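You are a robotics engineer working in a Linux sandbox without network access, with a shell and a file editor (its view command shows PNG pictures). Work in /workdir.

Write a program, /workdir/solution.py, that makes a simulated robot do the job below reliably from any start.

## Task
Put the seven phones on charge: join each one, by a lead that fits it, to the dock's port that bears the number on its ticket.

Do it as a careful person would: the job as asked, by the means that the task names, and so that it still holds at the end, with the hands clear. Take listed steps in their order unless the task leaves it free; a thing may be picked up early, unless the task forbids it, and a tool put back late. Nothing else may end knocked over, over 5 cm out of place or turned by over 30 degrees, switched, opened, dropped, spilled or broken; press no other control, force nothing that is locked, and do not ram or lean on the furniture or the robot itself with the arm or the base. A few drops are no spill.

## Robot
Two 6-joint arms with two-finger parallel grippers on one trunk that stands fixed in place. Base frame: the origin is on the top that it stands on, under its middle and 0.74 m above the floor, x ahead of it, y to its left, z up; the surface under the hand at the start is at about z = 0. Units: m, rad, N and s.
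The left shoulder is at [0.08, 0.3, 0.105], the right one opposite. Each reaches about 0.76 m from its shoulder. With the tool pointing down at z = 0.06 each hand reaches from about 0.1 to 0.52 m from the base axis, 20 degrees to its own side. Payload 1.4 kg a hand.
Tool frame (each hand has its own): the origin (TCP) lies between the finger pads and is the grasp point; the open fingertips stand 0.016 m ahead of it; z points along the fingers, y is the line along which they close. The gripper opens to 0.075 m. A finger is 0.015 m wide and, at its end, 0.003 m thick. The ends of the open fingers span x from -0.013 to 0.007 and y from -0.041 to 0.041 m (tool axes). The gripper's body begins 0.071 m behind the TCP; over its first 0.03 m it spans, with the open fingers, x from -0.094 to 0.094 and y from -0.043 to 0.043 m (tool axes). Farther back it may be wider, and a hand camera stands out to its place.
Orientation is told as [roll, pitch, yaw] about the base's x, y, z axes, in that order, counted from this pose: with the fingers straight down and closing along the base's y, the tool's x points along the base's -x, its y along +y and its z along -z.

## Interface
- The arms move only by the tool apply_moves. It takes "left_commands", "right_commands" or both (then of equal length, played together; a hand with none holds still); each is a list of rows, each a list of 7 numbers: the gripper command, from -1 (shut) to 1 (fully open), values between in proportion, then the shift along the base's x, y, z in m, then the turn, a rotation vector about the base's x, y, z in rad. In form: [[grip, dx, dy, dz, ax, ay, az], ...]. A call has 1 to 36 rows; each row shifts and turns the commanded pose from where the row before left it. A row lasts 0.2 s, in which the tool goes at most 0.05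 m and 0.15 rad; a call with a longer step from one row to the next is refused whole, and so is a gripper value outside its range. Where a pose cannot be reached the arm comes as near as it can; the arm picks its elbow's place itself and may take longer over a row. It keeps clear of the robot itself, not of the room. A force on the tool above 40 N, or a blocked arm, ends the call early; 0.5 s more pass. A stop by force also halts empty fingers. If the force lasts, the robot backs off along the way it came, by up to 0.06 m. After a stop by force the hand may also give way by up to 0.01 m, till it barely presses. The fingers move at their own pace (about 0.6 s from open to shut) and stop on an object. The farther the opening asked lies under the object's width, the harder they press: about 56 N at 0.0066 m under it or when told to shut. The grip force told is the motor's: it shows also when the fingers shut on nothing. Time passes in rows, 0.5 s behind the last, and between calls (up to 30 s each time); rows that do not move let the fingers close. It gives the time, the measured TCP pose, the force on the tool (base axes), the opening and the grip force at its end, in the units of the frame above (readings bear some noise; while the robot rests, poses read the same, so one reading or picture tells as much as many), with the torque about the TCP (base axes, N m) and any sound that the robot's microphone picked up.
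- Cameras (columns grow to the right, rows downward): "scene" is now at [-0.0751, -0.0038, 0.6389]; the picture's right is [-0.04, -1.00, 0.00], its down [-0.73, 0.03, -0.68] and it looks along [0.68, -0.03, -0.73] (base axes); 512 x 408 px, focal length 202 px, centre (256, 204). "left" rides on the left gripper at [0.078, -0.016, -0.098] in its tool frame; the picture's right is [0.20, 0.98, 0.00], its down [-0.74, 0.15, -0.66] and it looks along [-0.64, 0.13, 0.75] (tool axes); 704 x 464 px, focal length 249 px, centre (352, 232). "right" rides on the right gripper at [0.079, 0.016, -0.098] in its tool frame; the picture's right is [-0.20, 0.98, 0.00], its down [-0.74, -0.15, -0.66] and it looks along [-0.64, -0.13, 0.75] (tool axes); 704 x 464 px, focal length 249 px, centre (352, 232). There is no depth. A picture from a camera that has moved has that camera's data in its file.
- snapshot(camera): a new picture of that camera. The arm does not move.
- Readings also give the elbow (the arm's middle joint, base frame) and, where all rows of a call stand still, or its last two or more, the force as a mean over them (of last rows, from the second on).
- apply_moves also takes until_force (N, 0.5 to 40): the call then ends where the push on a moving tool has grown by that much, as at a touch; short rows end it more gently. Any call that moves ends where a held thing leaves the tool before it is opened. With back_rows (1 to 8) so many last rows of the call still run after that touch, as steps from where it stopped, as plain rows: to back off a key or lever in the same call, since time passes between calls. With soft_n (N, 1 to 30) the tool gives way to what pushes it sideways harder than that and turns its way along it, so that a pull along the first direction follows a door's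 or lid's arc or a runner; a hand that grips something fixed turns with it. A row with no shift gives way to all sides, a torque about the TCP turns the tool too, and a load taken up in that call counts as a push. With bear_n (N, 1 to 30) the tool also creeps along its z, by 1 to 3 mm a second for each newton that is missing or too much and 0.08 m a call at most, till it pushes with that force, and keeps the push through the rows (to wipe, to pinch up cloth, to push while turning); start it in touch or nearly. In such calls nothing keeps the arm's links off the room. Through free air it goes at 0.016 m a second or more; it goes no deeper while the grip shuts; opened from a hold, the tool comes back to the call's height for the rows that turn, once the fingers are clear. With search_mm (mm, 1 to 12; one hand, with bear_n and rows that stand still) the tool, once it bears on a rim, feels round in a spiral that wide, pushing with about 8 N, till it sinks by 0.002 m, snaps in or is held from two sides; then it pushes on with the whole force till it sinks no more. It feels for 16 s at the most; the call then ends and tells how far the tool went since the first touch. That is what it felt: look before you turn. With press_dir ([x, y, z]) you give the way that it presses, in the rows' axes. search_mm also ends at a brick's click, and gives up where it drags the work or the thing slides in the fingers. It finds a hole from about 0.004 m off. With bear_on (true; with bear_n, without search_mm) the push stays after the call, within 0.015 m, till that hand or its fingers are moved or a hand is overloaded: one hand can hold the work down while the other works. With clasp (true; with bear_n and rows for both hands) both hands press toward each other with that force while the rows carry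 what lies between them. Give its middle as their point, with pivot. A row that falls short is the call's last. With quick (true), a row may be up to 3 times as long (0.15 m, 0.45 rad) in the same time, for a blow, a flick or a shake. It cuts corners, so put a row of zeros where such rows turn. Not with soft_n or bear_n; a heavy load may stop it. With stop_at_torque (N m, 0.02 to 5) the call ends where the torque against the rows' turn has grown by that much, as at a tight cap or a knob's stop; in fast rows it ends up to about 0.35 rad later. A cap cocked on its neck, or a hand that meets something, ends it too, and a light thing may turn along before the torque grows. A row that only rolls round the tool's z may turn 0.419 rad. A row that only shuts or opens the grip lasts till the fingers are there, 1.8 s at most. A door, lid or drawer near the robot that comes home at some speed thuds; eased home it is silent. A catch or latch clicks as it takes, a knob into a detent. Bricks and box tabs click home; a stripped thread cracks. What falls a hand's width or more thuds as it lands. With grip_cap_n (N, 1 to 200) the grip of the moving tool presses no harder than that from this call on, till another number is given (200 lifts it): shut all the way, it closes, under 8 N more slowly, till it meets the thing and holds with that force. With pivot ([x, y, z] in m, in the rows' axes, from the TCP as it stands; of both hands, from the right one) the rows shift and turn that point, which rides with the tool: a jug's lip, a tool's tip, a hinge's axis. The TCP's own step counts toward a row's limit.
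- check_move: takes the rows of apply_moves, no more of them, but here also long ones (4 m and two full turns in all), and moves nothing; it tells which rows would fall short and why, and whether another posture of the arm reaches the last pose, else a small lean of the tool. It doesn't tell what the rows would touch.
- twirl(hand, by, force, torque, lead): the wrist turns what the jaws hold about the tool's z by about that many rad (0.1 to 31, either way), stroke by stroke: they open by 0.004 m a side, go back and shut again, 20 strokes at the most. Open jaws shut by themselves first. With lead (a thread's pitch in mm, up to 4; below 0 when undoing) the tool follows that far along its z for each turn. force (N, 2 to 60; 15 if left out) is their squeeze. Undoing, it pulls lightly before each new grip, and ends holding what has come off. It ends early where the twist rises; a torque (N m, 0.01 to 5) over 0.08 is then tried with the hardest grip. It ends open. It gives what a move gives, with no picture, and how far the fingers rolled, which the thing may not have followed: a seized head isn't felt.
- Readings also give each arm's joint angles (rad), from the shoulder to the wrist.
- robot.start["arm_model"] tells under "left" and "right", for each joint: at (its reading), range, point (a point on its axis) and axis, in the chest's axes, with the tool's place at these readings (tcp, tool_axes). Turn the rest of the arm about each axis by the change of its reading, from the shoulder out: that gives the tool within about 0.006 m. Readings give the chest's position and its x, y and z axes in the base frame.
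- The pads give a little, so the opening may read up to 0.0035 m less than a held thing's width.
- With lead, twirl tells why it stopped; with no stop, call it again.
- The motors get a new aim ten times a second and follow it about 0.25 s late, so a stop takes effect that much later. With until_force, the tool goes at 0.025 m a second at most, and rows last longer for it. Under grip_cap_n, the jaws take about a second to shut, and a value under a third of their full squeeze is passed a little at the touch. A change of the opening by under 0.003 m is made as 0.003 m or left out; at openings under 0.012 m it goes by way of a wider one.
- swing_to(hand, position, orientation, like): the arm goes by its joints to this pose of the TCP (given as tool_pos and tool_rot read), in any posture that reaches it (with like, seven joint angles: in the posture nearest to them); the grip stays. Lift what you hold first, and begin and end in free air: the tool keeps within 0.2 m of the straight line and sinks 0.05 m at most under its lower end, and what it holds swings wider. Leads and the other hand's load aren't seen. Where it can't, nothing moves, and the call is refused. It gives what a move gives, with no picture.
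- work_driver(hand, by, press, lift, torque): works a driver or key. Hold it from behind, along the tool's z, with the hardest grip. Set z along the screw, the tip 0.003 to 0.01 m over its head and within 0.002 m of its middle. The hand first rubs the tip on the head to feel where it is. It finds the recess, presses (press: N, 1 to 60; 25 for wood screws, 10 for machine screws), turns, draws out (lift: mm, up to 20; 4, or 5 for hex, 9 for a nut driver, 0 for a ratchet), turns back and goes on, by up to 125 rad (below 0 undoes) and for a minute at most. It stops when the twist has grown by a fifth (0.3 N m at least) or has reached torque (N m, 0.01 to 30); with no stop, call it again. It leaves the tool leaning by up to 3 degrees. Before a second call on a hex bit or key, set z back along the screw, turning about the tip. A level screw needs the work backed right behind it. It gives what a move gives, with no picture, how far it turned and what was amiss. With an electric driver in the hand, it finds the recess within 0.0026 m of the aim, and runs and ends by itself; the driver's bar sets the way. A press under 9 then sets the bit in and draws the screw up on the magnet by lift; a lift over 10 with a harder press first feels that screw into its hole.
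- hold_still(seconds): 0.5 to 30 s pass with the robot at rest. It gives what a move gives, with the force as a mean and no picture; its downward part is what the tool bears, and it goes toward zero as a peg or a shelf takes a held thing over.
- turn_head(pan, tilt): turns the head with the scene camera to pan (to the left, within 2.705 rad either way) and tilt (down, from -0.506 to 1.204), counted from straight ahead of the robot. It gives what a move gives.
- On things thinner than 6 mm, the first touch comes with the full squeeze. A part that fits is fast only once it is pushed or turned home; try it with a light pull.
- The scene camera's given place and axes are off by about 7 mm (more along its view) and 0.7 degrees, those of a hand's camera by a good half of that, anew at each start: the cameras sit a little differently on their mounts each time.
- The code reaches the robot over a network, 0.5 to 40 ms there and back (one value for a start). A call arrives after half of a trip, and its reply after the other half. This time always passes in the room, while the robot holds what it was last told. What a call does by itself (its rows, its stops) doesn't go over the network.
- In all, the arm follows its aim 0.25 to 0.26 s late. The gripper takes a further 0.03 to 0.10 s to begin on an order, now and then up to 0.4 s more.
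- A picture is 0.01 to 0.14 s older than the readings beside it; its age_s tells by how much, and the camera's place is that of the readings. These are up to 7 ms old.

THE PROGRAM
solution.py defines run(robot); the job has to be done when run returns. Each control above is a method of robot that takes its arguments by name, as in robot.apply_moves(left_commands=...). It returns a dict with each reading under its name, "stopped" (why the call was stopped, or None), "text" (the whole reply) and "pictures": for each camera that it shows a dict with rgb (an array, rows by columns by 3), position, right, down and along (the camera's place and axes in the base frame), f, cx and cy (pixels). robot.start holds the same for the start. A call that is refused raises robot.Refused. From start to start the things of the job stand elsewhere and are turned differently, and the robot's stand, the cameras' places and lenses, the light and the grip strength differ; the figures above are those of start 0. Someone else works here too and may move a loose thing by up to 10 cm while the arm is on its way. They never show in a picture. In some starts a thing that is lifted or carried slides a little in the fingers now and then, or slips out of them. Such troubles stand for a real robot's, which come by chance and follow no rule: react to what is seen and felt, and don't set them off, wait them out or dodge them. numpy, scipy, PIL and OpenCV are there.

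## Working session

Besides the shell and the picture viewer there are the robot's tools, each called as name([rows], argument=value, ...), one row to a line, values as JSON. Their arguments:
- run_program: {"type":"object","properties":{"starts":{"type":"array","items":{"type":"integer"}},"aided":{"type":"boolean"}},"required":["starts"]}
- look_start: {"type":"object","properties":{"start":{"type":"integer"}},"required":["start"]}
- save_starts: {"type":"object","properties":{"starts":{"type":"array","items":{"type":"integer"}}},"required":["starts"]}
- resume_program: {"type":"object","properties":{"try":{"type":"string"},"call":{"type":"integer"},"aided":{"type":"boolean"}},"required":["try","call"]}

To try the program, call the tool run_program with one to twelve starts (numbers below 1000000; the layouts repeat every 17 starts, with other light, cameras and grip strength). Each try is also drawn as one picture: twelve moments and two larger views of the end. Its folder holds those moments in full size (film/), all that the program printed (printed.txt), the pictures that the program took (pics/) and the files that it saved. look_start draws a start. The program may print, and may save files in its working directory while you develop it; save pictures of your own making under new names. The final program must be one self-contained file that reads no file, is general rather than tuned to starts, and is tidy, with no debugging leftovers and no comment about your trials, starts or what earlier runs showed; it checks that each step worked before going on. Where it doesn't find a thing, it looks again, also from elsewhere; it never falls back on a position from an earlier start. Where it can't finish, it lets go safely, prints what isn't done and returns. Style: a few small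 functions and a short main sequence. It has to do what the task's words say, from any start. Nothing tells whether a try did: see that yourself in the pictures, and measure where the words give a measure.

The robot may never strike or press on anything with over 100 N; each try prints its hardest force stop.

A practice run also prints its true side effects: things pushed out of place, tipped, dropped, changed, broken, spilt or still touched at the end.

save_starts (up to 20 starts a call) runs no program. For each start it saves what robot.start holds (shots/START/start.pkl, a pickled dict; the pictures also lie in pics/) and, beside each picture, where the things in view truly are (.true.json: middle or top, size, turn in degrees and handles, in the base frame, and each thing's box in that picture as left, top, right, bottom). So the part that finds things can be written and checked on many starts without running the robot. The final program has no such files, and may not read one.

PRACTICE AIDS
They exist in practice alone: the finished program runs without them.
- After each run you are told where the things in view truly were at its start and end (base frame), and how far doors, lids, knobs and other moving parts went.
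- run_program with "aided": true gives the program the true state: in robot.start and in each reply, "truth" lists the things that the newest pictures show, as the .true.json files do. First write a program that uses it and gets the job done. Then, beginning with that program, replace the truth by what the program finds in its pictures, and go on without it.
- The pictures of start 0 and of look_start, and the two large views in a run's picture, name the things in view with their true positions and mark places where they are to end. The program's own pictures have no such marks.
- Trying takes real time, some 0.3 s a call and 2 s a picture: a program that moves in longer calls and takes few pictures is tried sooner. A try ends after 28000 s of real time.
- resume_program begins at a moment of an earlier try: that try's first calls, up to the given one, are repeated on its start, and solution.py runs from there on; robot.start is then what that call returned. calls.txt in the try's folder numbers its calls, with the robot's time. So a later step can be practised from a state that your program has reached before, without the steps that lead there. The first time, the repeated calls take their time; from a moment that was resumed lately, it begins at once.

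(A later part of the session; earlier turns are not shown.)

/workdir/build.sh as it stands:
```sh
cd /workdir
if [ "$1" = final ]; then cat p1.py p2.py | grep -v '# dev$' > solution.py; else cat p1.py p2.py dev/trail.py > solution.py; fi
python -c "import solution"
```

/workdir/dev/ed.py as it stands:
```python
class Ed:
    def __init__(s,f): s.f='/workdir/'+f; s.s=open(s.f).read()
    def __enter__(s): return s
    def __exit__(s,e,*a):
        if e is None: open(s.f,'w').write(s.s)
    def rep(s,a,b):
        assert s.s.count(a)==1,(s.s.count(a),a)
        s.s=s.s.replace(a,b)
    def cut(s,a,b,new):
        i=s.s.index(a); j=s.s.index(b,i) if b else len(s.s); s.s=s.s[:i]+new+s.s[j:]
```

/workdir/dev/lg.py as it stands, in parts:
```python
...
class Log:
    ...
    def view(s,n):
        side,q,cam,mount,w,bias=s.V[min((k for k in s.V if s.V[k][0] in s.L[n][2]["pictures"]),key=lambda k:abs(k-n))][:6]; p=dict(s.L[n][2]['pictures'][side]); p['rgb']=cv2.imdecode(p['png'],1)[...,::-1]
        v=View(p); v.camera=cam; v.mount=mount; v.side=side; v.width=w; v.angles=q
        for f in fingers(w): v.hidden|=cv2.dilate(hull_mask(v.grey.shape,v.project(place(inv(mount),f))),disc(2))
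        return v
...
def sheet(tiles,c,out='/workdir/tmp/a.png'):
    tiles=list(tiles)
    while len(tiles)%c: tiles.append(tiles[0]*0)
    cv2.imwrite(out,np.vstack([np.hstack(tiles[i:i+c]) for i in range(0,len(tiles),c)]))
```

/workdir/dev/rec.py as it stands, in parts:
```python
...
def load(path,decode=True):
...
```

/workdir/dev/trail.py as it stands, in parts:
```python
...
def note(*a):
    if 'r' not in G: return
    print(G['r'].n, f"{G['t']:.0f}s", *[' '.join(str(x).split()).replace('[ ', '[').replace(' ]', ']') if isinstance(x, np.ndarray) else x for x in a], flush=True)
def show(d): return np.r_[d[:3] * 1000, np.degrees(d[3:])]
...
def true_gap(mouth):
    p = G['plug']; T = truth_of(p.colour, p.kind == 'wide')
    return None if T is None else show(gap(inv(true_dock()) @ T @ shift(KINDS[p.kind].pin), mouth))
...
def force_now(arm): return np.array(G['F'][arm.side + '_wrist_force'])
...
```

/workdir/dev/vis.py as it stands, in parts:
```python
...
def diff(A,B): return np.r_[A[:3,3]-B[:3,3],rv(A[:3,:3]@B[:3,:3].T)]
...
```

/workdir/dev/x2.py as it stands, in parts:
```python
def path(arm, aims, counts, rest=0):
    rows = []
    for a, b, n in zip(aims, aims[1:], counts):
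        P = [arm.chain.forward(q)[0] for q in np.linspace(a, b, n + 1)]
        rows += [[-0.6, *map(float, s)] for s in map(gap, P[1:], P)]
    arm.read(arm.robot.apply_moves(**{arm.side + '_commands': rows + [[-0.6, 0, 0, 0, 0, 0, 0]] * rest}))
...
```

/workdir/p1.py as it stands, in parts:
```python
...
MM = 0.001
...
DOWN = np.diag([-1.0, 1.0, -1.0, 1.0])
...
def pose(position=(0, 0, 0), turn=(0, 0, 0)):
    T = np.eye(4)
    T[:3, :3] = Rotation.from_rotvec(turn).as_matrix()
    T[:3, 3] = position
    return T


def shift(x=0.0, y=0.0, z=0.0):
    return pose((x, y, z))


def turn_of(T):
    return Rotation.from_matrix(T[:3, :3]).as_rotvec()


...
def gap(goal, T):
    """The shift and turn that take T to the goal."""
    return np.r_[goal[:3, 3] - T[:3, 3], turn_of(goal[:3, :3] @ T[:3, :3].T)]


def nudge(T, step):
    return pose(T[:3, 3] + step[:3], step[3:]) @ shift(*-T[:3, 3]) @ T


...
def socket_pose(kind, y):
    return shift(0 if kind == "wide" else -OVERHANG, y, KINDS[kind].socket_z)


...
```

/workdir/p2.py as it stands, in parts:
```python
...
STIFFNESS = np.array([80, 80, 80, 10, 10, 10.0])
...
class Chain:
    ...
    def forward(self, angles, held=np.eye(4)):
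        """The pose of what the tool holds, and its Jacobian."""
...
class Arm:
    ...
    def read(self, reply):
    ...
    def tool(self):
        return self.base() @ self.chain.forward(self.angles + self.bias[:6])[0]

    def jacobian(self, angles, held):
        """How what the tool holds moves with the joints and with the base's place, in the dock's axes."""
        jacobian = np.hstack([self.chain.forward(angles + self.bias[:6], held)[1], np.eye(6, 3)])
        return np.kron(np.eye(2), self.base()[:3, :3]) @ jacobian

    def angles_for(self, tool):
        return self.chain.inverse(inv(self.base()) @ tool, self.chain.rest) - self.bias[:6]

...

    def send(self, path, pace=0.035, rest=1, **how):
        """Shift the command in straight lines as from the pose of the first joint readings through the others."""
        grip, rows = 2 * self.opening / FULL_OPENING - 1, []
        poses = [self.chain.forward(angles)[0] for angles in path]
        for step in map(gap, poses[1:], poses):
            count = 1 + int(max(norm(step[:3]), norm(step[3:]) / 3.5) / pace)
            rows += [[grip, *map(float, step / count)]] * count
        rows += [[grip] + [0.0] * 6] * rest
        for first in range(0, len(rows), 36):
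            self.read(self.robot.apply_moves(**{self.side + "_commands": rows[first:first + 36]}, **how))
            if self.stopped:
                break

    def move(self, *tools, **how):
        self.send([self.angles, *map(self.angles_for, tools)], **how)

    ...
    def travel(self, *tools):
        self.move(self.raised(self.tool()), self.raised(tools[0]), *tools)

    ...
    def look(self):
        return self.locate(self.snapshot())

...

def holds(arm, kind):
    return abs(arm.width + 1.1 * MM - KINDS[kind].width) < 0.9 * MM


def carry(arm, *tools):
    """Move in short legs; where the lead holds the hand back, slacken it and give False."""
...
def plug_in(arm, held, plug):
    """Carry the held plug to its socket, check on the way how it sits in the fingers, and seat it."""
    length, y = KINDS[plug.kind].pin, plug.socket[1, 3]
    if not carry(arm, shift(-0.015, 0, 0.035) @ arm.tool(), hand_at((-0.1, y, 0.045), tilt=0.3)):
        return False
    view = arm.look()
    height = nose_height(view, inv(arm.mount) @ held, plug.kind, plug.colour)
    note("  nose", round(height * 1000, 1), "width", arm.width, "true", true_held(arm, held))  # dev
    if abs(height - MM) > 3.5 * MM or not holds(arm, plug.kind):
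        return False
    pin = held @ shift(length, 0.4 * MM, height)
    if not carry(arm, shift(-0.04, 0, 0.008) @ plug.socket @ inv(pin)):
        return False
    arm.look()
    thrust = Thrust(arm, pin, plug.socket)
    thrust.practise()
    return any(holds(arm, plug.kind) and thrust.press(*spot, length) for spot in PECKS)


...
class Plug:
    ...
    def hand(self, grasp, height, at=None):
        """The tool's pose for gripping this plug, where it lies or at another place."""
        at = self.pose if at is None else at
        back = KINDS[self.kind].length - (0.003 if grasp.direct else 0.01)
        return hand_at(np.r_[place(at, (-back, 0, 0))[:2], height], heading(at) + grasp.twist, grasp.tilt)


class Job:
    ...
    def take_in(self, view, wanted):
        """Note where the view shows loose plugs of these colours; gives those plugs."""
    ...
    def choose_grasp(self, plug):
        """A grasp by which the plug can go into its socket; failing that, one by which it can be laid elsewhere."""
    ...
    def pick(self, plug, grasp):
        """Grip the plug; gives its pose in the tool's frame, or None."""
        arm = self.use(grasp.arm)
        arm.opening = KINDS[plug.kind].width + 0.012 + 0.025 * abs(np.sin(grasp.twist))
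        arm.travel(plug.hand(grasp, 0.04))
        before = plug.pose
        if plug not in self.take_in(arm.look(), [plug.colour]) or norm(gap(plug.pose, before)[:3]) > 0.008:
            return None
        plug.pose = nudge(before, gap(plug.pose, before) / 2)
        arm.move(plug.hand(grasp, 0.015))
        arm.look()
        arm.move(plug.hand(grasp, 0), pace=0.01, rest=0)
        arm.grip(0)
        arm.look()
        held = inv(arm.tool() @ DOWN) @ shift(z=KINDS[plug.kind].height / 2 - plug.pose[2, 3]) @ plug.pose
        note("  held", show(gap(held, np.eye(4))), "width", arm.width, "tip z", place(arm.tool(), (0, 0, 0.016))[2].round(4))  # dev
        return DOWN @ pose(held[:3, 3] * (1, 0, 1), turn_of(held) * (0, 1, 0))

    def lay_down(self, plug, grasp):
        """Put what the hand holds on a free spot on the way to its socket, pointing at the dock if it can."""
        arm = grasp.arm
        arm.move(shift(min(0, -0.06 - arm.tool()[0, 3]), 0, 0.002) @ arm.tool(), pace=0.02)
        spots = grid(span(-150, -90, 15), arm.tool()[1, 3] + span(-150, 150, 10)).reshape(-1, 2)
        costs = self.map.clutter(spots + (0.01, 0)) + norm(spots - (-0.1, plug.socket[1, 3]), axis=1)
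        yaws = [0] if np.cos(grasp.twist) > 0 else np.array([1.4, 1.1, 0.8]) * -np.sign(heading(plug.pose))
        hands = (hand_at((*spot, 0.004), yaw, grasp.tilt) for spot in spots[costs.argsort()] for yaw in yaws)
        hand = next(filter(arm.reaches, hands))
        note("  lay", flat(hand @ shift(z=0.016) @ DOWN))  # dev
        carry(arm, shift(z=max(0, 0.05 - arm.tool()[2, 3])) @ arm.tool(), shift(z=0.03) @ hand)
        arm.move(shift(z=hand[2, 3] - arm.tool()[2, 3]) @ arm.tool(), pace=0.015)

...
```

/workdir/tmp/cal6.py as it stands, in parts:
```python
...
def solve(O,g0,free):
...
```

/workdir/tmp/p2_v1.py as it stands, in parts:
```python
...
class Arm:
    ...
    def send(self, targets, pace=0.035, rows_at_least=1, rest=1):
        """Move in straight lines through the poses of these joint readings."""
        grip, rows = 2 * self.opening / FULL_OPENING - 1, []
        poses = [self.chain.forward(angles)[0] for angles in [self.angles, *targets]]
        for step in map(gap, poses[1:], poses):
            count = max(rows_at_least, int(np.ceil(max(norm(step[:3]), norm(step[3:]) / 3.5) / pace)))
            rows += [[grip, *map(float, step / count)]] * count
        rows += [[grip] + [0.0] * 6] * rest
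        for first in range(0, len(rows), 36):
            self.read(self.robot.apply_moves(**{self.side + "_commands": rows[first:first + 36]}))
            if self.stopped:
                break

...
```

```bash
cd /workdir && PYTHONPATH=dev python - <<'E'
from ed import Ed
with Ed('p2.py') as e:
    e.rep('def send(self, path, pace=0.035, rest=1, **how):','def send(self, path, pace=0.035, rest=1):')
    e.rep('rows[first:first + 36]}, **how))','rows[first:first + 36]}))')
    e.cut('PECKS =','def holds','''# Spots round the socket's mouth at which the pin is tried, as y and z.
PECKS = MM * np.array([(0, 0), (0, 0), (0, -1.8), (0, 1.8), (-2, 0), (2, 0), (0, 0)])
# Ever harder pushes: how far the command leads the hand, and the push's lean in y and z, which frees a pin that binds.
PUSHES = [(0.04, 0, 0), (0.066, 0, 0), (0.086, 0, 0), (0.103, 0, 0), (0.107, 0, -0.15), (0.107, 0.15, -0.05),
          (0.107, -0.15, -0.05), (0.111, 0, -0.3), (0.113, 0, 0)]


class Thrust:
    """Strokes of a held plug at its socket. Each takes the same run-up, so that friction holds
    the joints back by the same amount every time, and that amount can be learnt."""

    def __init__(self, arm, pin, socket):
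        self.arm, self.pin, self.socket = arm, pin, socket
        self.aim, self.mouth = arm.angles, arm.angles_for(socket @ inv(pin))
        self.jacobian = arm.jacobian(self.mouth, pin)[:, :6]

    def at(self, x, y=0.0, z=0.0):
        """The joints' aim that brings the pin to this place, counted from the socket's mouth."""
        return self.mouth + solve(self.jacobian, (x, y, z, 0, 0, 0))

    def strain(self, lead, *lean):
        """How far beyond their places the soft joints must aim to push the pin straight ahead."""
        give = (1, *lean) @ self.jacobian[:3] / STIFFNESS
        return give * lead / norm(self.arm.chain.forward(self.mouth)[1][:3] @ give)

    def go(self, *path):
        """Take the joints' aim along this path; gives where the pin is then seen."""
        self.arm.send([self.aim, *path], pace=0.006, rest=0)
        self.aim = self.arm.angles if self.arm.stopped else path[-1]
        self.arm.look()
        note("   go", round(1e3 * norm(gap(self.arm.chain.forward(path[-1])[0], self.arm.chain.forward(self.arm.angles)[0])[:3])), show(gap(self.arm.tool() @ self.pin, self.socket)), "true", true_gap(self.socket), force_now(self.arm))  # dev
        return gap(self.arm.tool() @ self.pin, self.socket)

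    def practise(self):
        """Make strokes that end short of the socket, till two of them end where they should."""
        hits, x = 0, -0.012
        for _ in range(7):
            error = self.go(self.at(x - 0.02), self.at(x)) - (x, 0, 0, 0, 0, 0)
            hits = hits + 1 if norm(error[:3]) < 2.5 * MM else 0
            self.mouth, x = self.mouth - solve(self.jacobian, error) / (1 + 0.7 * hits), -0.006
            if hits == 2 or self.arm.stopped or norm(error[:3]) > 0.025:
                break
        return hits > 0

    def press(self, spot, length):
        """Touch at this spot, and push harder and harder while the pin sinks in; tells whether it snapped home."""
        self.arm.snapped, strain = False, self.strain(0.012, 0, 0)
        approach = [self.at(x, *spot) for x in MM * np.array([-20, -3, 0, 3])]
        seen = [self.go(*approach, approach[-1] + strain)[:3]]
        for push in PUSHES:
            stalled = len(seen) > 2 and seen[-1][0] < min(seen[-3][0] + 0.6 * MM, seen[0][0] + 2 * MM)
            if self.arm.snapped or self.arm.stopped or stalled:
                break
            strain = self.strain(*push)
            seen.append(self.go(self.at(*seen[-1] + (2 * MM, 0, 0)) + strain)[:3])
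        if not self.arm.stopped:
            self.go(*(self.at(*seen[-1]) + share * strain for share in (0.7, 0.4, 0.1)))
        return self.arm.snapped


''')
    e.rep('''    pin = held @ shift(length, 0.4 * MM, height)''','''    pin = held @ shift(length, 0.4 * MM * arm.sign, 0.8 * height + 0.7 * MM)''')
    e.rep('''    thrust.practise()
    return any(holds(arm, plug.kind) and thrust.press(*spot, length) for spot in PECKS)
''','''    for count, spot in enumerate(PECKS):
        if not holds(arm, plug.kind) or (count == 0 or arm.stopped) and not thrust.practise():
            break
        note("  peck", spot * 1000)  # dev
        if thrust.press(spot, length):
            return True
    return False
''')
    e.rep("shift(-0.04, 0, 0.008) @ plug.socket","shift(-0.04, 0, 0.004) @ plug.socket")
    e.rep('''        if plug not in self.take_in(arm.look(), [plug.colour]) or norm(gap(plug.pose, before)[:3]) > 0.008:
            return None
        plug.pose = nudge(before, gap(plug.pose, before) / 2)
''','''        if plug not in self.take_in(arm.look(), [plug.colour]) or norm(gap(plug.pose, before)[:3]) > 0.012:
            return None
        change = inv(before) @ plug.pose
        plug.pose = before @ pose(change[:3, 3] * (0.15, 0.6, 0), turn_of(change) / 2)
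''')
    e.rep('arm.move(plug.hand(grasp, 0), pace=0.01, rest=0)','arm.move(plug.hand(grasp, 0.001), pace=0.003, rest=0)')
    e.rep('''        carry(arm, shift(z=max(0, 0.05 - arm.tool()[2, 3])) @ arm.tool(), shift(z=0.03) @ hand)
        arm.move(shift(z=hand[2, 3] - arm.tool()[2, 3]) @ arm.tool(), pace=0.015)''','''        carry(arm, shift(z=max(0, 0.05 - arm.tool()[2, 3])) @ arm.tool(), shift(z=0.025) @ hand)
        arm.move(shift(z=hand[2, 3] - arm.tool()[2, 3]) @ arm.tool(), pace=0.004)''')
E
sed -i 's/^BUDGET = .*/BUDGET = 850/' dev/trail.py; bash build.sh; cat > tmp/v4.py <<'E'
# dry run of the plugging on an ideal arm
import sys; sys.path.insert(0,'dev')
from lg import *
st=pickle.load(open('shots/0/start.pkl','rb'))
class R:
    start=st; T=pose(st['left_tool_pos'],st['left_tool_rot'])@DOWN; n=0
    def apply_moves(s,left_commands):
        for r in left_commands: assert norm(r[1:4])<.05 and norm(r[4:])<.15; s.T=nudge(s.T,np.array(r[1:]))
        s.n+=1; return dict(st,left_tool_pos=s.T[:3,3],left_tool_rot=Rotation.from_matrix((s.T@DOWN)[:3,:3]).as_euler('xyz'),left_grip_width=.0148,t=1,text='t: 1')
rb=R(); job=Job(rb); job.dock.pose=shift(.458); arm=job.arms[0]; arm.look=lambda:None; S.nose_height=lambda *a:0.001; S.true_gap=S.true_held=lambda *a:None
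p=job.wide['red']; p.pose=shift(-.1,.2,.004); p.socket=socket_pose('wide',.22); g=job.choose_grasp(p); arm.travel(p.hand(g,0))
print(plug_in(arm,inv(arm.tool())@p.pose,p),rb.n)
E
python tmp/v4.py
```

```text
False 75
```

run_program(starts=[1,2,3,4,5,6,7,8], aided=true)

```text
start 1: the program ran to its end; ended at 2428 s after 966 calls; force stops 0; side effects: none; picture: runs/018_start1/film.png
truly, at the start (base frame, m): white dock lead middle [0.325, 0.306, 0.002]; white wide plug middle [0.426, 0.275, 0.004], turned -119.0 degrees; white slim plug middle [0.408, 0.239, 0.004], turned -119.0 degrees; red dock lead middle [0.308, 0.2, 0.002]; red wide plug middle [0.413, 0.195, 0.004], turned -104.0 degrees; red slim plug middle [0.404, 0.156, 0.004], turned -104.0 degrees; grey dock lead middle [0.24, -0.051, 0.002]; grey wide plug middle [0.321, 0.018, 0.004], turned -61.0 degrees; blue dock lead middle [0.333, -0.101, 0.003]; blue wide plug middle [0.409, -0.028, 0.004], turned -62.0 degrees; blue slim plug middle [0.429, -0.063, 0.004], turned -62.0 degrees; black dock lead middle [0.238, -0.138, 0.002]; black wide plug middle [0.342, -0.116, 0.004], turned -89.0 degrees; black slim plug middle [0.343, -0.156, 0.004], turned -89.0 degrees; yellow dock lead middle [0.318, -0.208, 0.002]; yellow wide plug middle [0.424, -0.214, 0.004], turned -104.0 degrees
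truly, at the end (base frame, m): white dock lead middle [0.397, 0.017, 0.026]; white wide plug middle [0.448, -0.017, 0.022], turned -88.0 degrees; white slim plug middle [0.437, 0.116, 0.064], turned -90.0 degrees; red dock lead middle [0.41, -0.02, 0.035]; red wide plug middle [0.449, 0.072, 0.022], turned -90.0 degrees; red slim plug middle [0.437, -0.06, 0.064], turned -90.0 degrees; grey dock lead middle [0.399, -0.063, 0.038]; grey wide plug middle [0.449, -0.104, 0.022], turned -90.0 degrees; grey round plug middle [0.438, 0.027, 0.067], turned -87.0 degrees; blue dock lead middle [0.315, -0.034, 0.002]; blue wide plug middle [0.413, -0.065, 0.004], turned -117.0 degrees; blue slim plug middle [0.354, -0.134, 0.005], turned -179.0 degrees; black dock lead middle [0.41, -0.248, 0.025]; black wide plug middle [0.449, -0.28, 0.022], turned -90.0 degrees; black slim plug middle [0.437, -0.148, 0.064], turned -90.0 degrees; yellow dock lead middle [0.241, -0.353, 0.003]

start 2: the program ran to its end; ended at 1345 s after 774 calls; force stops 0; side effects: none; picture: runs/018_start2/film.png
truly, at the start (base frame, m): white dock lead middle [0.251, 0.224, 0.003]; white wide plug middle [0.334, 0.286, 0.004], turned -64.0 degrees; white slim plug middle [0.355, 0.252, 0.004], turned -68.0 degrees; red dock lead middle [0.244, 0.172, 0.003]; red wide plug middle [0.349, 0.177, 0.004], turned -96.0 degrees; red slim plug middle [0.346, 0.138, 0.004], turned -99.0 degrees; grey dock lead middle [0.318, 0.073, 0.002]; grey wide plug middle [0.421, 0.096, 0.004], turned -89.0 degrees; grey round plug middle [0.424, 0.056, 0.005], turned -89.0 degrees; blue dock lead middle [0.265, -0.01, 0.002]; blue wide plug middle [0.364, 0.027, 0.004], turned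 -80.0 degrees; black dock lead middle [0.328, 0.023, 0.007]; black wide plug middle [0.423, -0.017, 0.004], turned -123.0 degrees; black slim plug middle [0.402, -0.051, 0.004], turned -123.0 degrees; yellow dock lead middle [0.28, -0.131, 0.002]; yellow wide plug middle [0.377, -0.173, 0.004], turned -124.0 degrees
truly, at the end (base frame, m): white dock lead middle [0.372, 0.247, 0.021]; white wide plug middle [0.45, 0.21, 0.022], turned -90.0 degrees; white slim plug middle [0.436, 0.255, 0.064], turned -92.0 degrees; red dock lead middle [0.346, 0.234, 0.024]; red wide plug middle [0.45, 0.298, 0.022], turned -90.0 degrees; grey dock lead middle [0.317, 0.07, 0.002]; grey wide plug middle [0.418, 0.07, 0.004], turned -102.0 degrees; grey round plug middle [0.424, 0.055, 0.005], turned -92.0 degrees; blue dock lead middle [0.346, 0.056, 0.024]; blue wide plug middle [0.449, 0.122, 0.022], turned -90.0 degrees; blue slim plug middle [0.437, -0.01, 0.064], turned -90.0 degrees; black dock lead middle [0.405, -0.203, 0.032]; black wide plug middle [0.449, -0.23, 0.022], turned -90.0 degrees; black slim plug middle [0.437, -0.098, 0.064], turned -90.0 degrees; yellow dock lead middle [0.386, -0.233, 0.019]; yellow wide plug middle [0.447, -0.145, 0.022], turned -76.0 degrees

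start 3: the program ran to its end; ended at 1551 s after 828 calls; force stops 0; side effects: none; picture: runs/018_start3/film.png
truly, at the start (base frame, m): white dock lead middle [0.27, 0.379, 0.002]; white wide plug middle [0.374, 0.356, 0.004], turned -114.0 degrees; white slim plug middle [0.359, 0.319, 0.004], turned -114.0 degrees; red dock lead middle [0.219, 0.219, 0.002]; red wide plug middle [0.325, 0.226, 0.004], turned -97.0 degrees; red slim plug middle [0.321, 0.186, 0.004], turned -97.0 degrees; grey dock lead middle [0.31, 0.159, 0.002]; grey wide plug middle [0.416, 0.138, 0.004], turned -128.0 degrees; grey round plug middle [0.393, 0.105, 0.005], turned -128.0 degrees; blue dock lead middle [0.317, 0.012, 0.002]; blue wide plug middle [0.417, 0.049, 0.004], turned -80.0 degrees; blue slim plug middle [0.421, 0.01, 0.004], turned -81.0 degrees; black dock lead middle [0.305, -0.046, 0.002]; black wide plug middle [0.41, -0.033, 0.004], turned -92.0 degrees; black slim plug middle [0.408, -0.073, 0.004], turned -96.0 degrees; yellow dock lead middle [0.254, -0.146, 0.002]
truly, at the end (base frame, m): white dock lead middle [0.397, 0.23, 0.021]; white wide plug middle [0.45, 0.26, 0.022], turned -90.0 degrees; white slim plug middle [0.437, 0.304, 0.064], turned -91.0 degrees; red dock lead middle [0.331, 0.207, 0.021]; red wide plug middle [0.407, 0.278, 0.004], turned -61.0 degrees; red slim plug middle [0.437, 0.216, 0.064], turned -90.0 degrees; grey dock lead middle [0.349, 0.145, 0.019]; grey wide plug middle [0.441, 0.114, 0.004], turned -144.0 degrees; grey round plug middle [0.439, 0.128, 0.067], turned -90.0 degrees; blue dock lead middle [0.346, 0.107, 0.027]; blue wide plug middle [0.45, 0.172, 0.022], turned -90.0 degrees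; blue slim plug middle [0.437, 0.04, 0.064], turned -90.0 degrees; black dock lead middle [0.358, -0.114, 0.025]; black wide plug middle [0.449, -0.18, 0.022], turned -91.0 degrees; black slim plug middle [0.437, -0.048, 0.064], turned -90.0 degrees; yellow dock lead middle [0.431, -0.176, 0.042]

start 4: the program ran to its end; ended at 1381 s after 694 calls; force stops 0; side effects: none; picture: runs/018_start4/film.png
truly, at the start (base frame, m): white dock lead middle [0.202, 0.233, 0.002]; white wide plug middle [0.305, 0.257, 0.004], turned -88.0 degrees; white slim plug middle [0.307, 0.218, 0.004], turned -88.0 degrees; red dock lead middle [0.315, 0.184, 0.002]; red wide plug middle [0.418, 0.209, 0.004], turned -87.0 degrees; red slim plug middle [0.421, 0.169, 0.004], turned -87.0 degrees; grey dock lead middle [0.293, 0.089, 0.002]; grey wide plug middle [0.399, 0.087, 0.004], turned -102.0 degrees; grey round plug middle [0.393, 0.048, 0.005], turned -102.0 degrees; blue dock lead middle [0.273, -0.058, 0.004]; blue wide plug middle [0.346, 0.02, 0.004], turned -56.0 degrees; black dock lead middle [0.309, -0.062, 0.002]; black wide plug middle [0.413, -0.086, 0.004], turned -114.0 degrees; black slim plug middle [0.397, -0.122, 0.004], turned -111.0 degrees; yellow dock lead middle [0.236, -0.228, 0.002]; yellow wide plug middle [0.323, -0.168, 0.004], turned -66.0 degrees
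truly, at the end (base frame, m): white dock lead middle [0.346, 0.233, 0.024]; white wide plug middle [0.45, 0.298, 0.022], turned -90.0 degrees; red dock lead middle [0.418, 0.196, 0.041]; red wide plug middle [0.443, 0.302, 0.009], turned -20.0 degrees; red slim plug middle [0.437, 0.254, 0.065], turned -90.0 degrees; grey dock lead middle [0.359, 0.007, 0.025]; grey wide plug middle [0.45, -0.054, 0.022], turned -90.0 degrees; grey round plug middle [0.439, 0.078, 0.066], turned -90.0 degrees; blue dock lead middle [0.339, 0.061, 0.012]; blue wide plug middle [0.449, 0.122, 0.022], turned -90.0 degrees; blue slim plug middle [0.417, 0.015, 0.008], turned -105.0 degrees; black dock lead middle [0.327, -0.095, 0.024]; black wide plug middle [0.414, -0.086, 0.004], turned -108.0 degrees; black slim plug middle [0.437, -0.098, 0.064], turned -90.0 degrees; yellow dock lead middle [0.342, -0.166, 0.025]; yellow wide plug middle [0.45, -0.142, 0.022], turned -90.0 degrees

start 5: the program ran to its end; ended at 1416 s after 678 calls; force stops 0; side effects: none; picture: runs/018_start5/film.png
truly, at the start (base frame, m): white dock lead middle [0.237, 0.263, 0.002]; white wide plug middle [0.341, 0.241, 0.004], turned -113.0 degrees; white slim plug middle [0.326, 0.204, 0.004], turned -113.0 degrees; red dock lead middle [0.303, 0.123, 0.002]; red wide plug middle [0.404, 0.154, 0.004], turned -84.0 degrees; red slim plug middle [0.409, 0.115, 0.004], turned -84.0 degrees; grey dock lead middle [0.263, 0.008, 0.002]; grey wide plug middle [0.361, 0.049, 0.004], turned -78.0 degrees; blue dock lead middle [0.33, -0.077, 0.002]; blue wide plug middle [0.423, -0.026, 0.004], turned -72.0 degrees; blue slim plug middle [0.435, -0.064, 0.004], turned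 -73.0 degrees; black dock lead middle [0.272, -0.201, 0.002]; black wide plug middle [0.362, -0.145, 0.004], turned -69.0 degrees; black slim plug middle [0.377, -0.182, 0.004], turned -69.0 degrees; yellow dock lead middle [0.302, -0.295, 0.003]; yellow wide plug middle [0.392, -0.241, 0.004], turned -67.0 degrees
truly, at the end (base frame, m): white dock lead middle [0.389, 0.281, 0.019]; white slim plug middle [0.437, 0.204, 0.064], turned -90.0 degrees; red dock lead middle [0.315, 0.159, 0.02]; red wide plug middle [0.342, 0.293, 0.004], turned -36.0 degrees; grey dock lead middle [0.332, 0.025, 0.021]; grey wide plug middle [0.419, 0.078, 0.004], turned -75.0 degrees; grey round plug middle [0.439, 0.028, 0.067], turned -90.0 degrees; blue dock lead middle [0.333, -0.059, 0.02]; blue wide plug middle [0.426, -0.022, 0.004], turned -84.0 degrees; blue slim plug middle [0.437, -0.06, 0.064], turned -90.0 degrees; black dock lead middle [0.335, -0.141, 0.02]; black wide plug middle [0.435, -0.136, 0.004], turned -102.0 degrees; black slim plug middle [0.437, -0.148, 0.064], turned -90.0 degrees; yellow dock lead middle [0.342, -0.213, 0.025]; yellow wide plug middle [0.449, -0.192, 0.022], turned -90.0 degrees; yellow round plug middle [0.439, -0.236, 0.067], turned -90.0 degrees

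start 6: the program ran to its end; ended at 1470 s after 816 calls; force stops 0; side effects: none; picture: runs/018_start6/film.png
truly, at the start (base frame, m): white dock lead middle [0.22, 0.177, 0.002]; white wide plug middle [0.322, 0.206, 0.004], turned -86.0 degrees; white slim plug middle [0.326, 0.166, 0.004], turned -86.0 degrees; red dock lead middle [0.309, 0.178, 0.005]; red wide plug middle [0.413, 0.187, 0.004], turned -96.0 degrees; red slim plug middle [0.409, 0.147, 0.004], turned -96.0 degrees; grey dock lead middle [0.315, 0.044, 0.003]; grey wide plug middle [0.42, 0.063, 0.004], turned -92.0 degrees; blue dock lead middle [0.261, 0.025, 0.003]; blue wide plug middle [0.355, -0.014, 0.005], turned -127.0 degrees; blue slim plug middle [0.35, -0.034, 0.004], turned -114.0 degrees; black dock lead middle [0.248, -0.086, 0.002]; black wide plug middle [0.353, -0.077, 0.004], turned -96.0 degrees; black slim plug middle [0.35, -0.117, 0.004], turned -96.0 degrees; yellow dock lead middle [0.311, -0.217, 0.002]; yellow wide plug middle [0.411, -0.181, 0.004], turned -81.0 degrees
truly, at the end (base frame, m): white dock lead middle [0.353, 0.225, 0.016]; white wide plug middle [0.449, 0.298, 0.022], turned -90.0 degrees; white slim plug middle [0.437, 0.165, 0.064], turned -87.0 degrees; red dock lead middle [0.334, 0.186, 0.008]; red wide plug middle [0.45, 0.21, 0.022], turned -90.0 degrees; red slim plug middle [0.422, 0.156, 0.004], turned -80.0 degrees; grey dock lead middle [0.361, 0.014, 0.025]; grey wide plug middle [0.449, -0.054, 0.022], turned -90.0 degrees; grey round plug middle [0.439, 0.078, 0.067], turned -90.0 degrees; blue dock lead middle [0.267, 0.015, 0.004]; blue wide plug middle [0.368, -0.015, 0.006], turned -125.0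 degrees; blue slim plug middle [0.353, -0.043, 0.004], turned -105.0 degrees; black dock lead middle [0.413, -0.201, 0.025]; black wide plug middle [0.45, -0.23, 0.022], turned -90.0 degrees; black slim plug middle [0.437, -0.098, 0.064], turned -88.0 degrees; yellow dock lead middle [0.392, -0.217, 0.019]

start 7: the program ran to its end; ended at 1361 s after 656 calls; force stops 0; side effects: none; picture: runs/018_start7/film.png
truly, at the start (base frame, m): white dock lead middle [0.26, 0.204, 0.002]; white wide plug middle [0.359, 0.244, 0.004], turned -79.0 degrees; white slim plug middle [0.367, 0.204, 0.004], turned -79.0 degrees; red dock lead middle [0.273, 0.106, 0.002]; red wide plug middle [0.371, 0.148, 0.004], turned -75.0 degrees; red slim plug middle [0.378, 0.108, 0.004], turned -78.0 degrees; grey dock lead middle [0.252, 0.033, 0.002]; grey wide plug middle [0.354, 0.034, 0.004], turned -98.0 degrees; grey round plug middle [0.356, -0.006, 0.005], turned -103.0 degrees; blue dock lead middle [0.292, -0.1, 0.002]; blue wide plug middle [0.385, -0.049, 0.004], turned -72.0 degrees; blue slim plug middle [0.398, -0.087, 0.004], turned -73.0 degrees; black dock lead middle [0.318, -0.192, 0.002]; black wide plug middle [0.404, -0.131, 0.004], turned -66.0 degrees; black slim plug middle [0.421, -0.167, 0.004], turned -66.0 degrees; yellow dock lead middle [0.26, -0.283, 0.003]
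truly, at the end (base frame, m): white dock lead middle [0.353, 0.135, 0.02]; white wide plug middle [0.392, 0.166, 0.005], turned -85.0 degrees; white slim plug middle [0.437, 0.204, 0.064], turned -90.0 degrees; red dock lead middle [0.332, 0.13, 0.019]; red wide plug middle [0.423, 0.184, 0.004], turned -79.0 degrees; red slim plug middle [0.437, 0.116, 0.064], turned -90.0 degrees; grey dock lead middle [0.335, 0.035, 0.02]; grey wide plug middle [0.433, 0.036, 0.004], turned -104.0 degrees; grey round plug middle [0.439, 0.028, 0.066], turned -90.0 degrees; blue dock lead middle [0.334, -0.055, 0.02]; blue wide plug middle [0.432, -0.038, 0.004], turned -96.0 degrees; blue slim plug middle [0.437, -0.06, 0.064], turned -90.0 degrees; black dock lead middle [0.358, -0.214, 0.026]; black wide plug middle [0.45, -0.28, 0.022], turned -90.0 degrees; black slim plug middle [0.437, -0.148, 0.065], turned -90.0 degrees; yellow dock lead middle [0.403, -0.283, 0.017]

start 8: the program ran to its end; ended at 718 s after 515 calls; force stops 0; side effects: none; picture: runs/018_start8/film.png
truly, at the start (base frame, m): white dock lead middle [0.279, 0.327, 0.002]; white wide plug middle [0.374, 0.374, 0.004], turned -75.0 degrees; white slim plug middle [0.385, 0.335, 0.004], turned -75.0 degrees; red dock lead middle [0.265, 0.25, 0.002]; red wide plug middle [0.362, 0.292, 0.004], turned -78.0 degrees; red slim plug middle [0.371, 0.253, 0.004], turned -78.0 degrees; grey dock lead middle [0.255, 0.147, 0.002]; grey wide plug middle [0.353, 0.187, 0.004], turned -79.0 degrees; grey round plug middle [0.363, 0.148, 0.005], turned -79.0 degrees; blue dock lead middle [0.323, 0.103, 0.002]; blue wide plug middle [0.431, 0.105, 0.004], turned -114.0 degrees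; blue slim plug middle [0.416, 0.068, 0.004], turned -114.0 degrees; black dock lead middle [0.265, -0.029, 0.002]; black wide plug middle [0.362, 0.013, 0.004], turned -78.0 degrees; yellow dock lead middle [0.3, -0.142, 0.002]; yellow wide plug middle [0.396, -0.098, 0.004], turned -76.0 degrees
truly, at the end (base frame, m): white dock lead middle [0.346, 0.331, 0.024]; white wide plug middle [0.45, 0.398, 0.022], turned -90.0 degrees; white slim plug middle [0.437, 0.266, 0.064], turned -90.0 degrees; red dock lead middle [0.37, 0.286, 0.047]; red wide plug middle [0.449, 0.31, 0.022], turned -88.0 degrees; red slim plug middle [0.437, 0.353, 0.065], turned -83.0 degrees; grey dock lead middle [0.335, 0.183, 0.021]; grey wide plug middle [0.432, 0.202, 0.004], turned -94.0 degrees; grey round plug middle [0.439, 0.178, 0.066], turned -90.0 degrees; blue dock lead middle [0.341, 0.078, 0.02]; blue wide plug middle [0.433, 0.115, 0.004], turned -102.0 degrees; black dock lead middle [0.334, 0.008, 0.021]; black wide plug middle [0.432, 0.032, 0.004], turned -91.0 degrees; black slim plug middle [0.437, 0.002, 0.065], turned -90.0 degrees; yellow dock lead middle [0.342, -0.064, 0.025]; yellow wide plug middle [0.449, -0.042, 0.022], turned -90.0 degrees
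```

```bash
cd /workdir; cat > tmp/sum.py <<'E'
import re,sys,glob,numpy as np
def arrs(l): return [np.array(x.replace(',',' ').split(),float) for x in re.findall(r'\[([-\d\. ,e]+)\]',l)]
quiet='-q' in sys.argv
for d in sorted(sum([glob.glob(f'runs/{a}' if 'start' in a else f'runs/{a}_start*') for a in sys.argv[1:] if a[0]!='-'],[])):
    T=open(d+'/printed.txt').read(); out=[]; prev=None
    for m,part in zip(re.findall(r'(\d+) \d+s == ',T),T.split(' == ')[1:]):
        L=part.split('\n'); w=L[0].split(); a=arrs(L[0]); g=L[0].split('] ')[-1]
        s=f"{w[0][:4]}{w[1][0].upper()}"
        if not a: s+=' '+' '.join(w[2:])
        else: s+='(%d,%d,%d)'%tuple(a[0])+('NOGRASP' if g=='None' else '' if 'True' in g else 'ind'+re.sub(r"[()' ]|False|eft|ight",'',g)[:12])
        if 'None' not in g and ' held ' not in part and a: s+=' unseen'
        for l in L:
            if ' held ' in l:
                wd=float(l.split('width')[1].split()[0])*1e3; z=float(l.split('tip z')[1].split()[0])*1e3
                if z>4.8 or abs(wd-{'w':14.8,'s':11.2,'r':8}[w[1][0]])>.35: s+=f' w{wd:.1f}z{z:.1f}'
            if ' nose ' in l and abs(float(l.split()[3])-1)>1.6: t=arrs(l); s+=' n'+l.split()[3]+(f'/t{t[0][2]:.1f}p{t[0][4]:.0f}' if t else '')
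            if ' lag ' in l and np.linalg.norm(arrs(l)[0][:3])>20: s+=' LAG%d'%np.linalg.norm(arrs(l)[0][:3])
            if '!!' in l and 'heard: snap' not in l: s+=' !'+l.split()[0]+('blk' if 'blocked' in l else 'reach' if 'reach' in l else 'FORCE' if 'force' in l else l.split('!!')[1][6:40])
            if ' lay ' in l: s+=' lay'
            if ' tug' in l: s+=' tug'
        p=part.count(' peck '); s+=f' p{p}' if p>1 or p and 'SEATED' not in part else ''
        s+=' OK' if 'SEATED' in part else ''
        if quiet and re.fullmatch(r'\S+( p2)? OK',s): s=s.split('(')[0]+'+'; out.append(s); prev=None; continue
        k=re.sub(r'\(.*?\)','',s)
        if k==prev: out[-1]+='"'
        else: out.append(m+':'+s)
        prev=k
    e=re.search(r'(\d+) \d+s END (\d+)',T)
    print(d[5:],e and f'END {e.group(2)} in {e.group(1)}',' | '.join(out).replace('+ | ','+ '))
E
python tmp/sum.py 018 -q
```

```text
018_start1 END 8 in 966 23:redW(-37,341,-13) p3 OK | greyR+ 115:greyW(-130,170,30) w14.6z6.2 OK | 151:blueS(-24,87,25)indr,-0.3,0.72, lay | 168:blueS(-82,-25,-47) unseen | 173:redS(-60,306,62) n2.8/t1.9p1 OK | whitS+ 250:whitW(-27,418,32) n4.0/t0.3p1 p7 OK | blacS+ 398:yellW(-27,-68,-15) !436reach !460reach !462reach lay !466reach LAG39 !467reach !470reach !472reach p3 | 511:blacW(-116,37,2) !546blk OK | 551:greeS(-72,-209,13) !586reach !610reach !634reach !658reach !682reach !706reach !730reach lay p7 | 749:greeS(-84,-254,13) n3.0 !783reach !813reach !837reach !861reach !885reach !915reach !939reach lay p7
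018_start2 END 12 in 774 yellW+ yellR+ whitS+ whitW+ 171:redW(-42,123,-45) p6 OK | redS+ blacS+ 321:blacW(-26,-6,-7) !353blk p2 OK | blueS+ 413:greyW(-32,77,-15) unseen" | greeS+ 457:greeW(-70,-280,-20) w2.2z3.6 lay !468 heard: pop LAG23 | 473:greeW(-41,-326,-15) !506reach OK | blueW+ 634:greyW(-32,77,-15) unseen""" | 750:greyR(-127,106,25) unseen"
018_start3 END 10 in 828 whitS+ whitW+ redS+ 137:redW(-95,191,-8) w0.0z6.0 | 148:redW(-53,232,24) unseen | yellR+ blacW+ blacS+ 377:greeW(-50,-256,15) w14.6z6.4 lay p7 | 463:greeS(-42,-295,22) n4.0 p6 OK | 541:blueW(-33,11,10) p4 OK | blueS+ 634:greyW(-11,68,-65)NOGRASP" | greyR+ 674:redW(-44,240,28) unseen" | 725:yellW(-35,-98,103)NOGRASP | 727:greeW(-70,-359,-70)indr,0,0.3, unseen" | 736:greyW(-10,68,-50)NOGRASP" | 740:redW(-43,241,28) unseen" | 749:greeW(-70,-359,-70)indr,0,0.3, unseen | 753:greeW(-70,-359,-70)indr,0,0.3, w16.1z1.4 lay | 773:yellW(-35,-99,103)NOGRASP | 816:greyW(-11,68,-52)NOGRASP"
018_start4 END 11 in 694 whitW+ blueS+ yellR+ 131:greeW(-55,-243,7) !161blk OK | 166:greeS(-28,-274,40)NOGRASP" | redS+ 279:whitS(-131,223,-58) n3.8/t0.6p-3 OK | 316:blacW(-38,-78,-23) unseen" | yellW+ blueW+ 395:greyW(-51,96,-10) !413heard: pop OK | 436:greyR(-41,66,53)indl,-0.6,0.72, lay | greyR+ blacS+ 597:greeS(-28,-274,40)NOGRASP" | 601:blacW(-37,-78,-17)NOGRASP" | 677:greeS(-28,-274,40)NOGRASP" | 681:blacW(-38,-78,-17)NOGRASP"
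018_start5 END 8 in 678 whitS+ blacS+ yellW+ yellR+ 201:blacW(-15,-77,-10)NOGRASP" | 206:redS(-42,176,7) p4 OK | 264:redW(-46,215,7)indl,-0.3,0.72, lay | 282:redW(-111,361,55) unseen | blueS+ greyR+ 424:blueW(-24,38,5)NOGRASP" | greeS+ 463:greeW(-25,-300,-40)NOGRASP" | 468:greyW(-31,140,15)NOGRASP" | 473:greeW(-25,-299,-40)NOGRASP" | 549:blacW(-15,-78,-13)NOGRASP" | 554:redW(-110,360,53) unseen" | 562:greyW(-31,140,15)NOGRASP" | 567:blueW(-24,38,5)NOGRASP" | 571:greeW(-25,-299,-38)NOGRASP" | 647:blacW(-16,-77,-13)NOGRASP" | 652:redW(-110,360,53) unseen" | 660:greyW(-31,139,13)NOGRASP" | 665:blueW(-25,39,7)NOGRASP"
018_start6 END 11 in 816 whitS+ whitW+ 93:redW(-38,197,0)indl,-0.9,0.72, lay | redW+ 145:redS(-46,158,-7)indl,0.9,0.72, w0.7z2.7 | 156:redS(-29,167,10)NOGRASP | blacS+ yellW+ yellR+ blacW+ greeS+ greeW+ 379:greyW(-30,72,-5) lay !495heard: pop p7 | greyW+ greyR+ 575:blueS(-84,-10,-40) unseen" | 643:blueW(-82,-9,-43) unseen | 648:redS(-29,167,10)NOGRASP" | 653:blueS(-97,-34,-15) unseen" | 764:redS(-29,167,10)NOGRASP" | 769:blueS(-85,-11,-45) unseen" | 789:blueW(-82,-9,-43) unseen"
018_start7 END 8 in 656 whitS+ redS+ 92:greeW(-97,-276,-17) !122blk OK | 127:greeS(-22,-329,10)NOGRASP" | greyR+ 167:whitW(-60,341,32) n4.5/t-0.3p-1 lay | 188:whitW(-58,222,7) unseen | yellR+ blueS+ blacW+ 378:greyW(-17,94,-13)NOGRASP" | 383:blacS(-58,-121,58)indr,-0.6,0.3, lay | blacS+ 433:yellW(-20,-107,65)NOGRASP" | 437:blueW(-18,22,-5)NOGRASP" | 441:greeS(-14,-337,-22)NOGRASP" | 445:yellW(-20,-107,65)NOGRASP" | 526:greyW(-17,94,-13)NOGRASP" | 531:blueW(-17,22,-5)NOGRASP" | 536:whitW(-58,226,7) unseen" | 545:greeS(-14,-338,-22)NOGRASP" | 549:yellW(-20,-107,62)NOGRASP" | 630:greyW(-17,94,-13)NOGRASP" | 635:blueW(-18,22,-5)NOGRASP" | 640:whitW(-58,226,5) unseen"
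018_start8 END 10 in 515 redS+ 59:whitW(-76,286,15) unseen" | greyR+ blacS+ yellW+ yellR+ 217:blacW(-19,-58,0)NOGRASP" | greeS+ 257:greeW(-32,-312,-47)NOGRASP" | 262:redW(-74,183,-75)indl,0,0.3, lay | 278:redW(-127,170,-65) !306blk !322blk p2 OK | 327:whitS(-66,247,15) unseen | 331:whitS(-66,247,15) w11.0z4.9 OK | 368:blueS(-36,-25,-25) p4 OK | 426:blueW(-17,24,-10)NOGRASP" | 430:greyW(-18,111,-5)NOGRASP" | 435:greeW(-34,-312,-50)NOGRASP" | whitW+ 477:blacW(-19,-58,0)NOGRASP" | 481:blueW(-17,25,-10)NOGRASP" | 485:greyW(-18,111,-5)NOGRASP" | 490:greeW(-34,-312,-50)NOGRASP" | 495:blacW(-19,-58,0)NOGRASP" | 499:blueW(-17,24,-10)NOGRASP" | 503:greyW(-18,111,-5)NOGRASP"
```

```bash
cd /workdir && cat > tmp/w1.py <<'E'
import sys,re,glob; sys.path.insert(0,'dev')
from lg import *
t0=None; tiles=[]
for s in range(1,9):
    L=Log(f'018_start{s}'); W=np.array([r['wall'] for _,_,r in L.L]); t0=t0 or W[0]; dt=np.diff(W); mv=np.array([n=='apply_moves' for n,_,_ in L.L[1:]])
    rows=np.array([len(list(k.values())[0]) for n,k,_ in L.L[1:] if n=='apply_moves'])
    print(s,int(W[0]-t0),int(W[-1]-t0),'moves',mv.sum(),round(dt[mv].mean(),1),'rows',round(rows.mean(),1),np.polyfit(rows,dt[mv],1).round(2).tolist(),'snaps',(~mv).sum(),round(dt[~mv].mean(),1))
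    if s in (2,5,7):
        for n in sorted(L.V)[-3:-1]:
            v=L.view(n); im=np.uint8(255*(v.rgb/255)**.7)[90:,:,::-1].copy(); cv2.putText(im,f'{s} {n}',(3,14),0,.5,(0,255,255),1); tiles.append(im)
sheet(tiles,2)
E
python tmp/w1.py; nproc
```

```text
1 0 6893 moves 565 11.3 rows 10.6 [0.53, 5.78] snaps 401 1.2
2 1 3236 moves 448 6.3 rows 6.4 [0.45, 3.44] snaps 326 1.2
3 32 3524 moves 469 6.5 rows 6.6 [0.49, 3.22] snaps 359 1.2
4 1 3236 moves 392 7.3 rows 6.5 [0.56, 3.62] snaps 302 1.3
5 0 3114 moves 378 7.3 rows 6.6 [0.54, 3.71] snaps 300 1.2
6 29 3298 moves 485 5.9 rows 6.9 [0.3, 3.84] snaps 331 1.2
7 28 2912 moves 376 6.8 rows 6.5 [0.32, 4.71] snaps 280 1.2
8 32 1753 moves 293 4.9 rows 6.2 [0.53, 1.67] snaps 222 1.3
2
```

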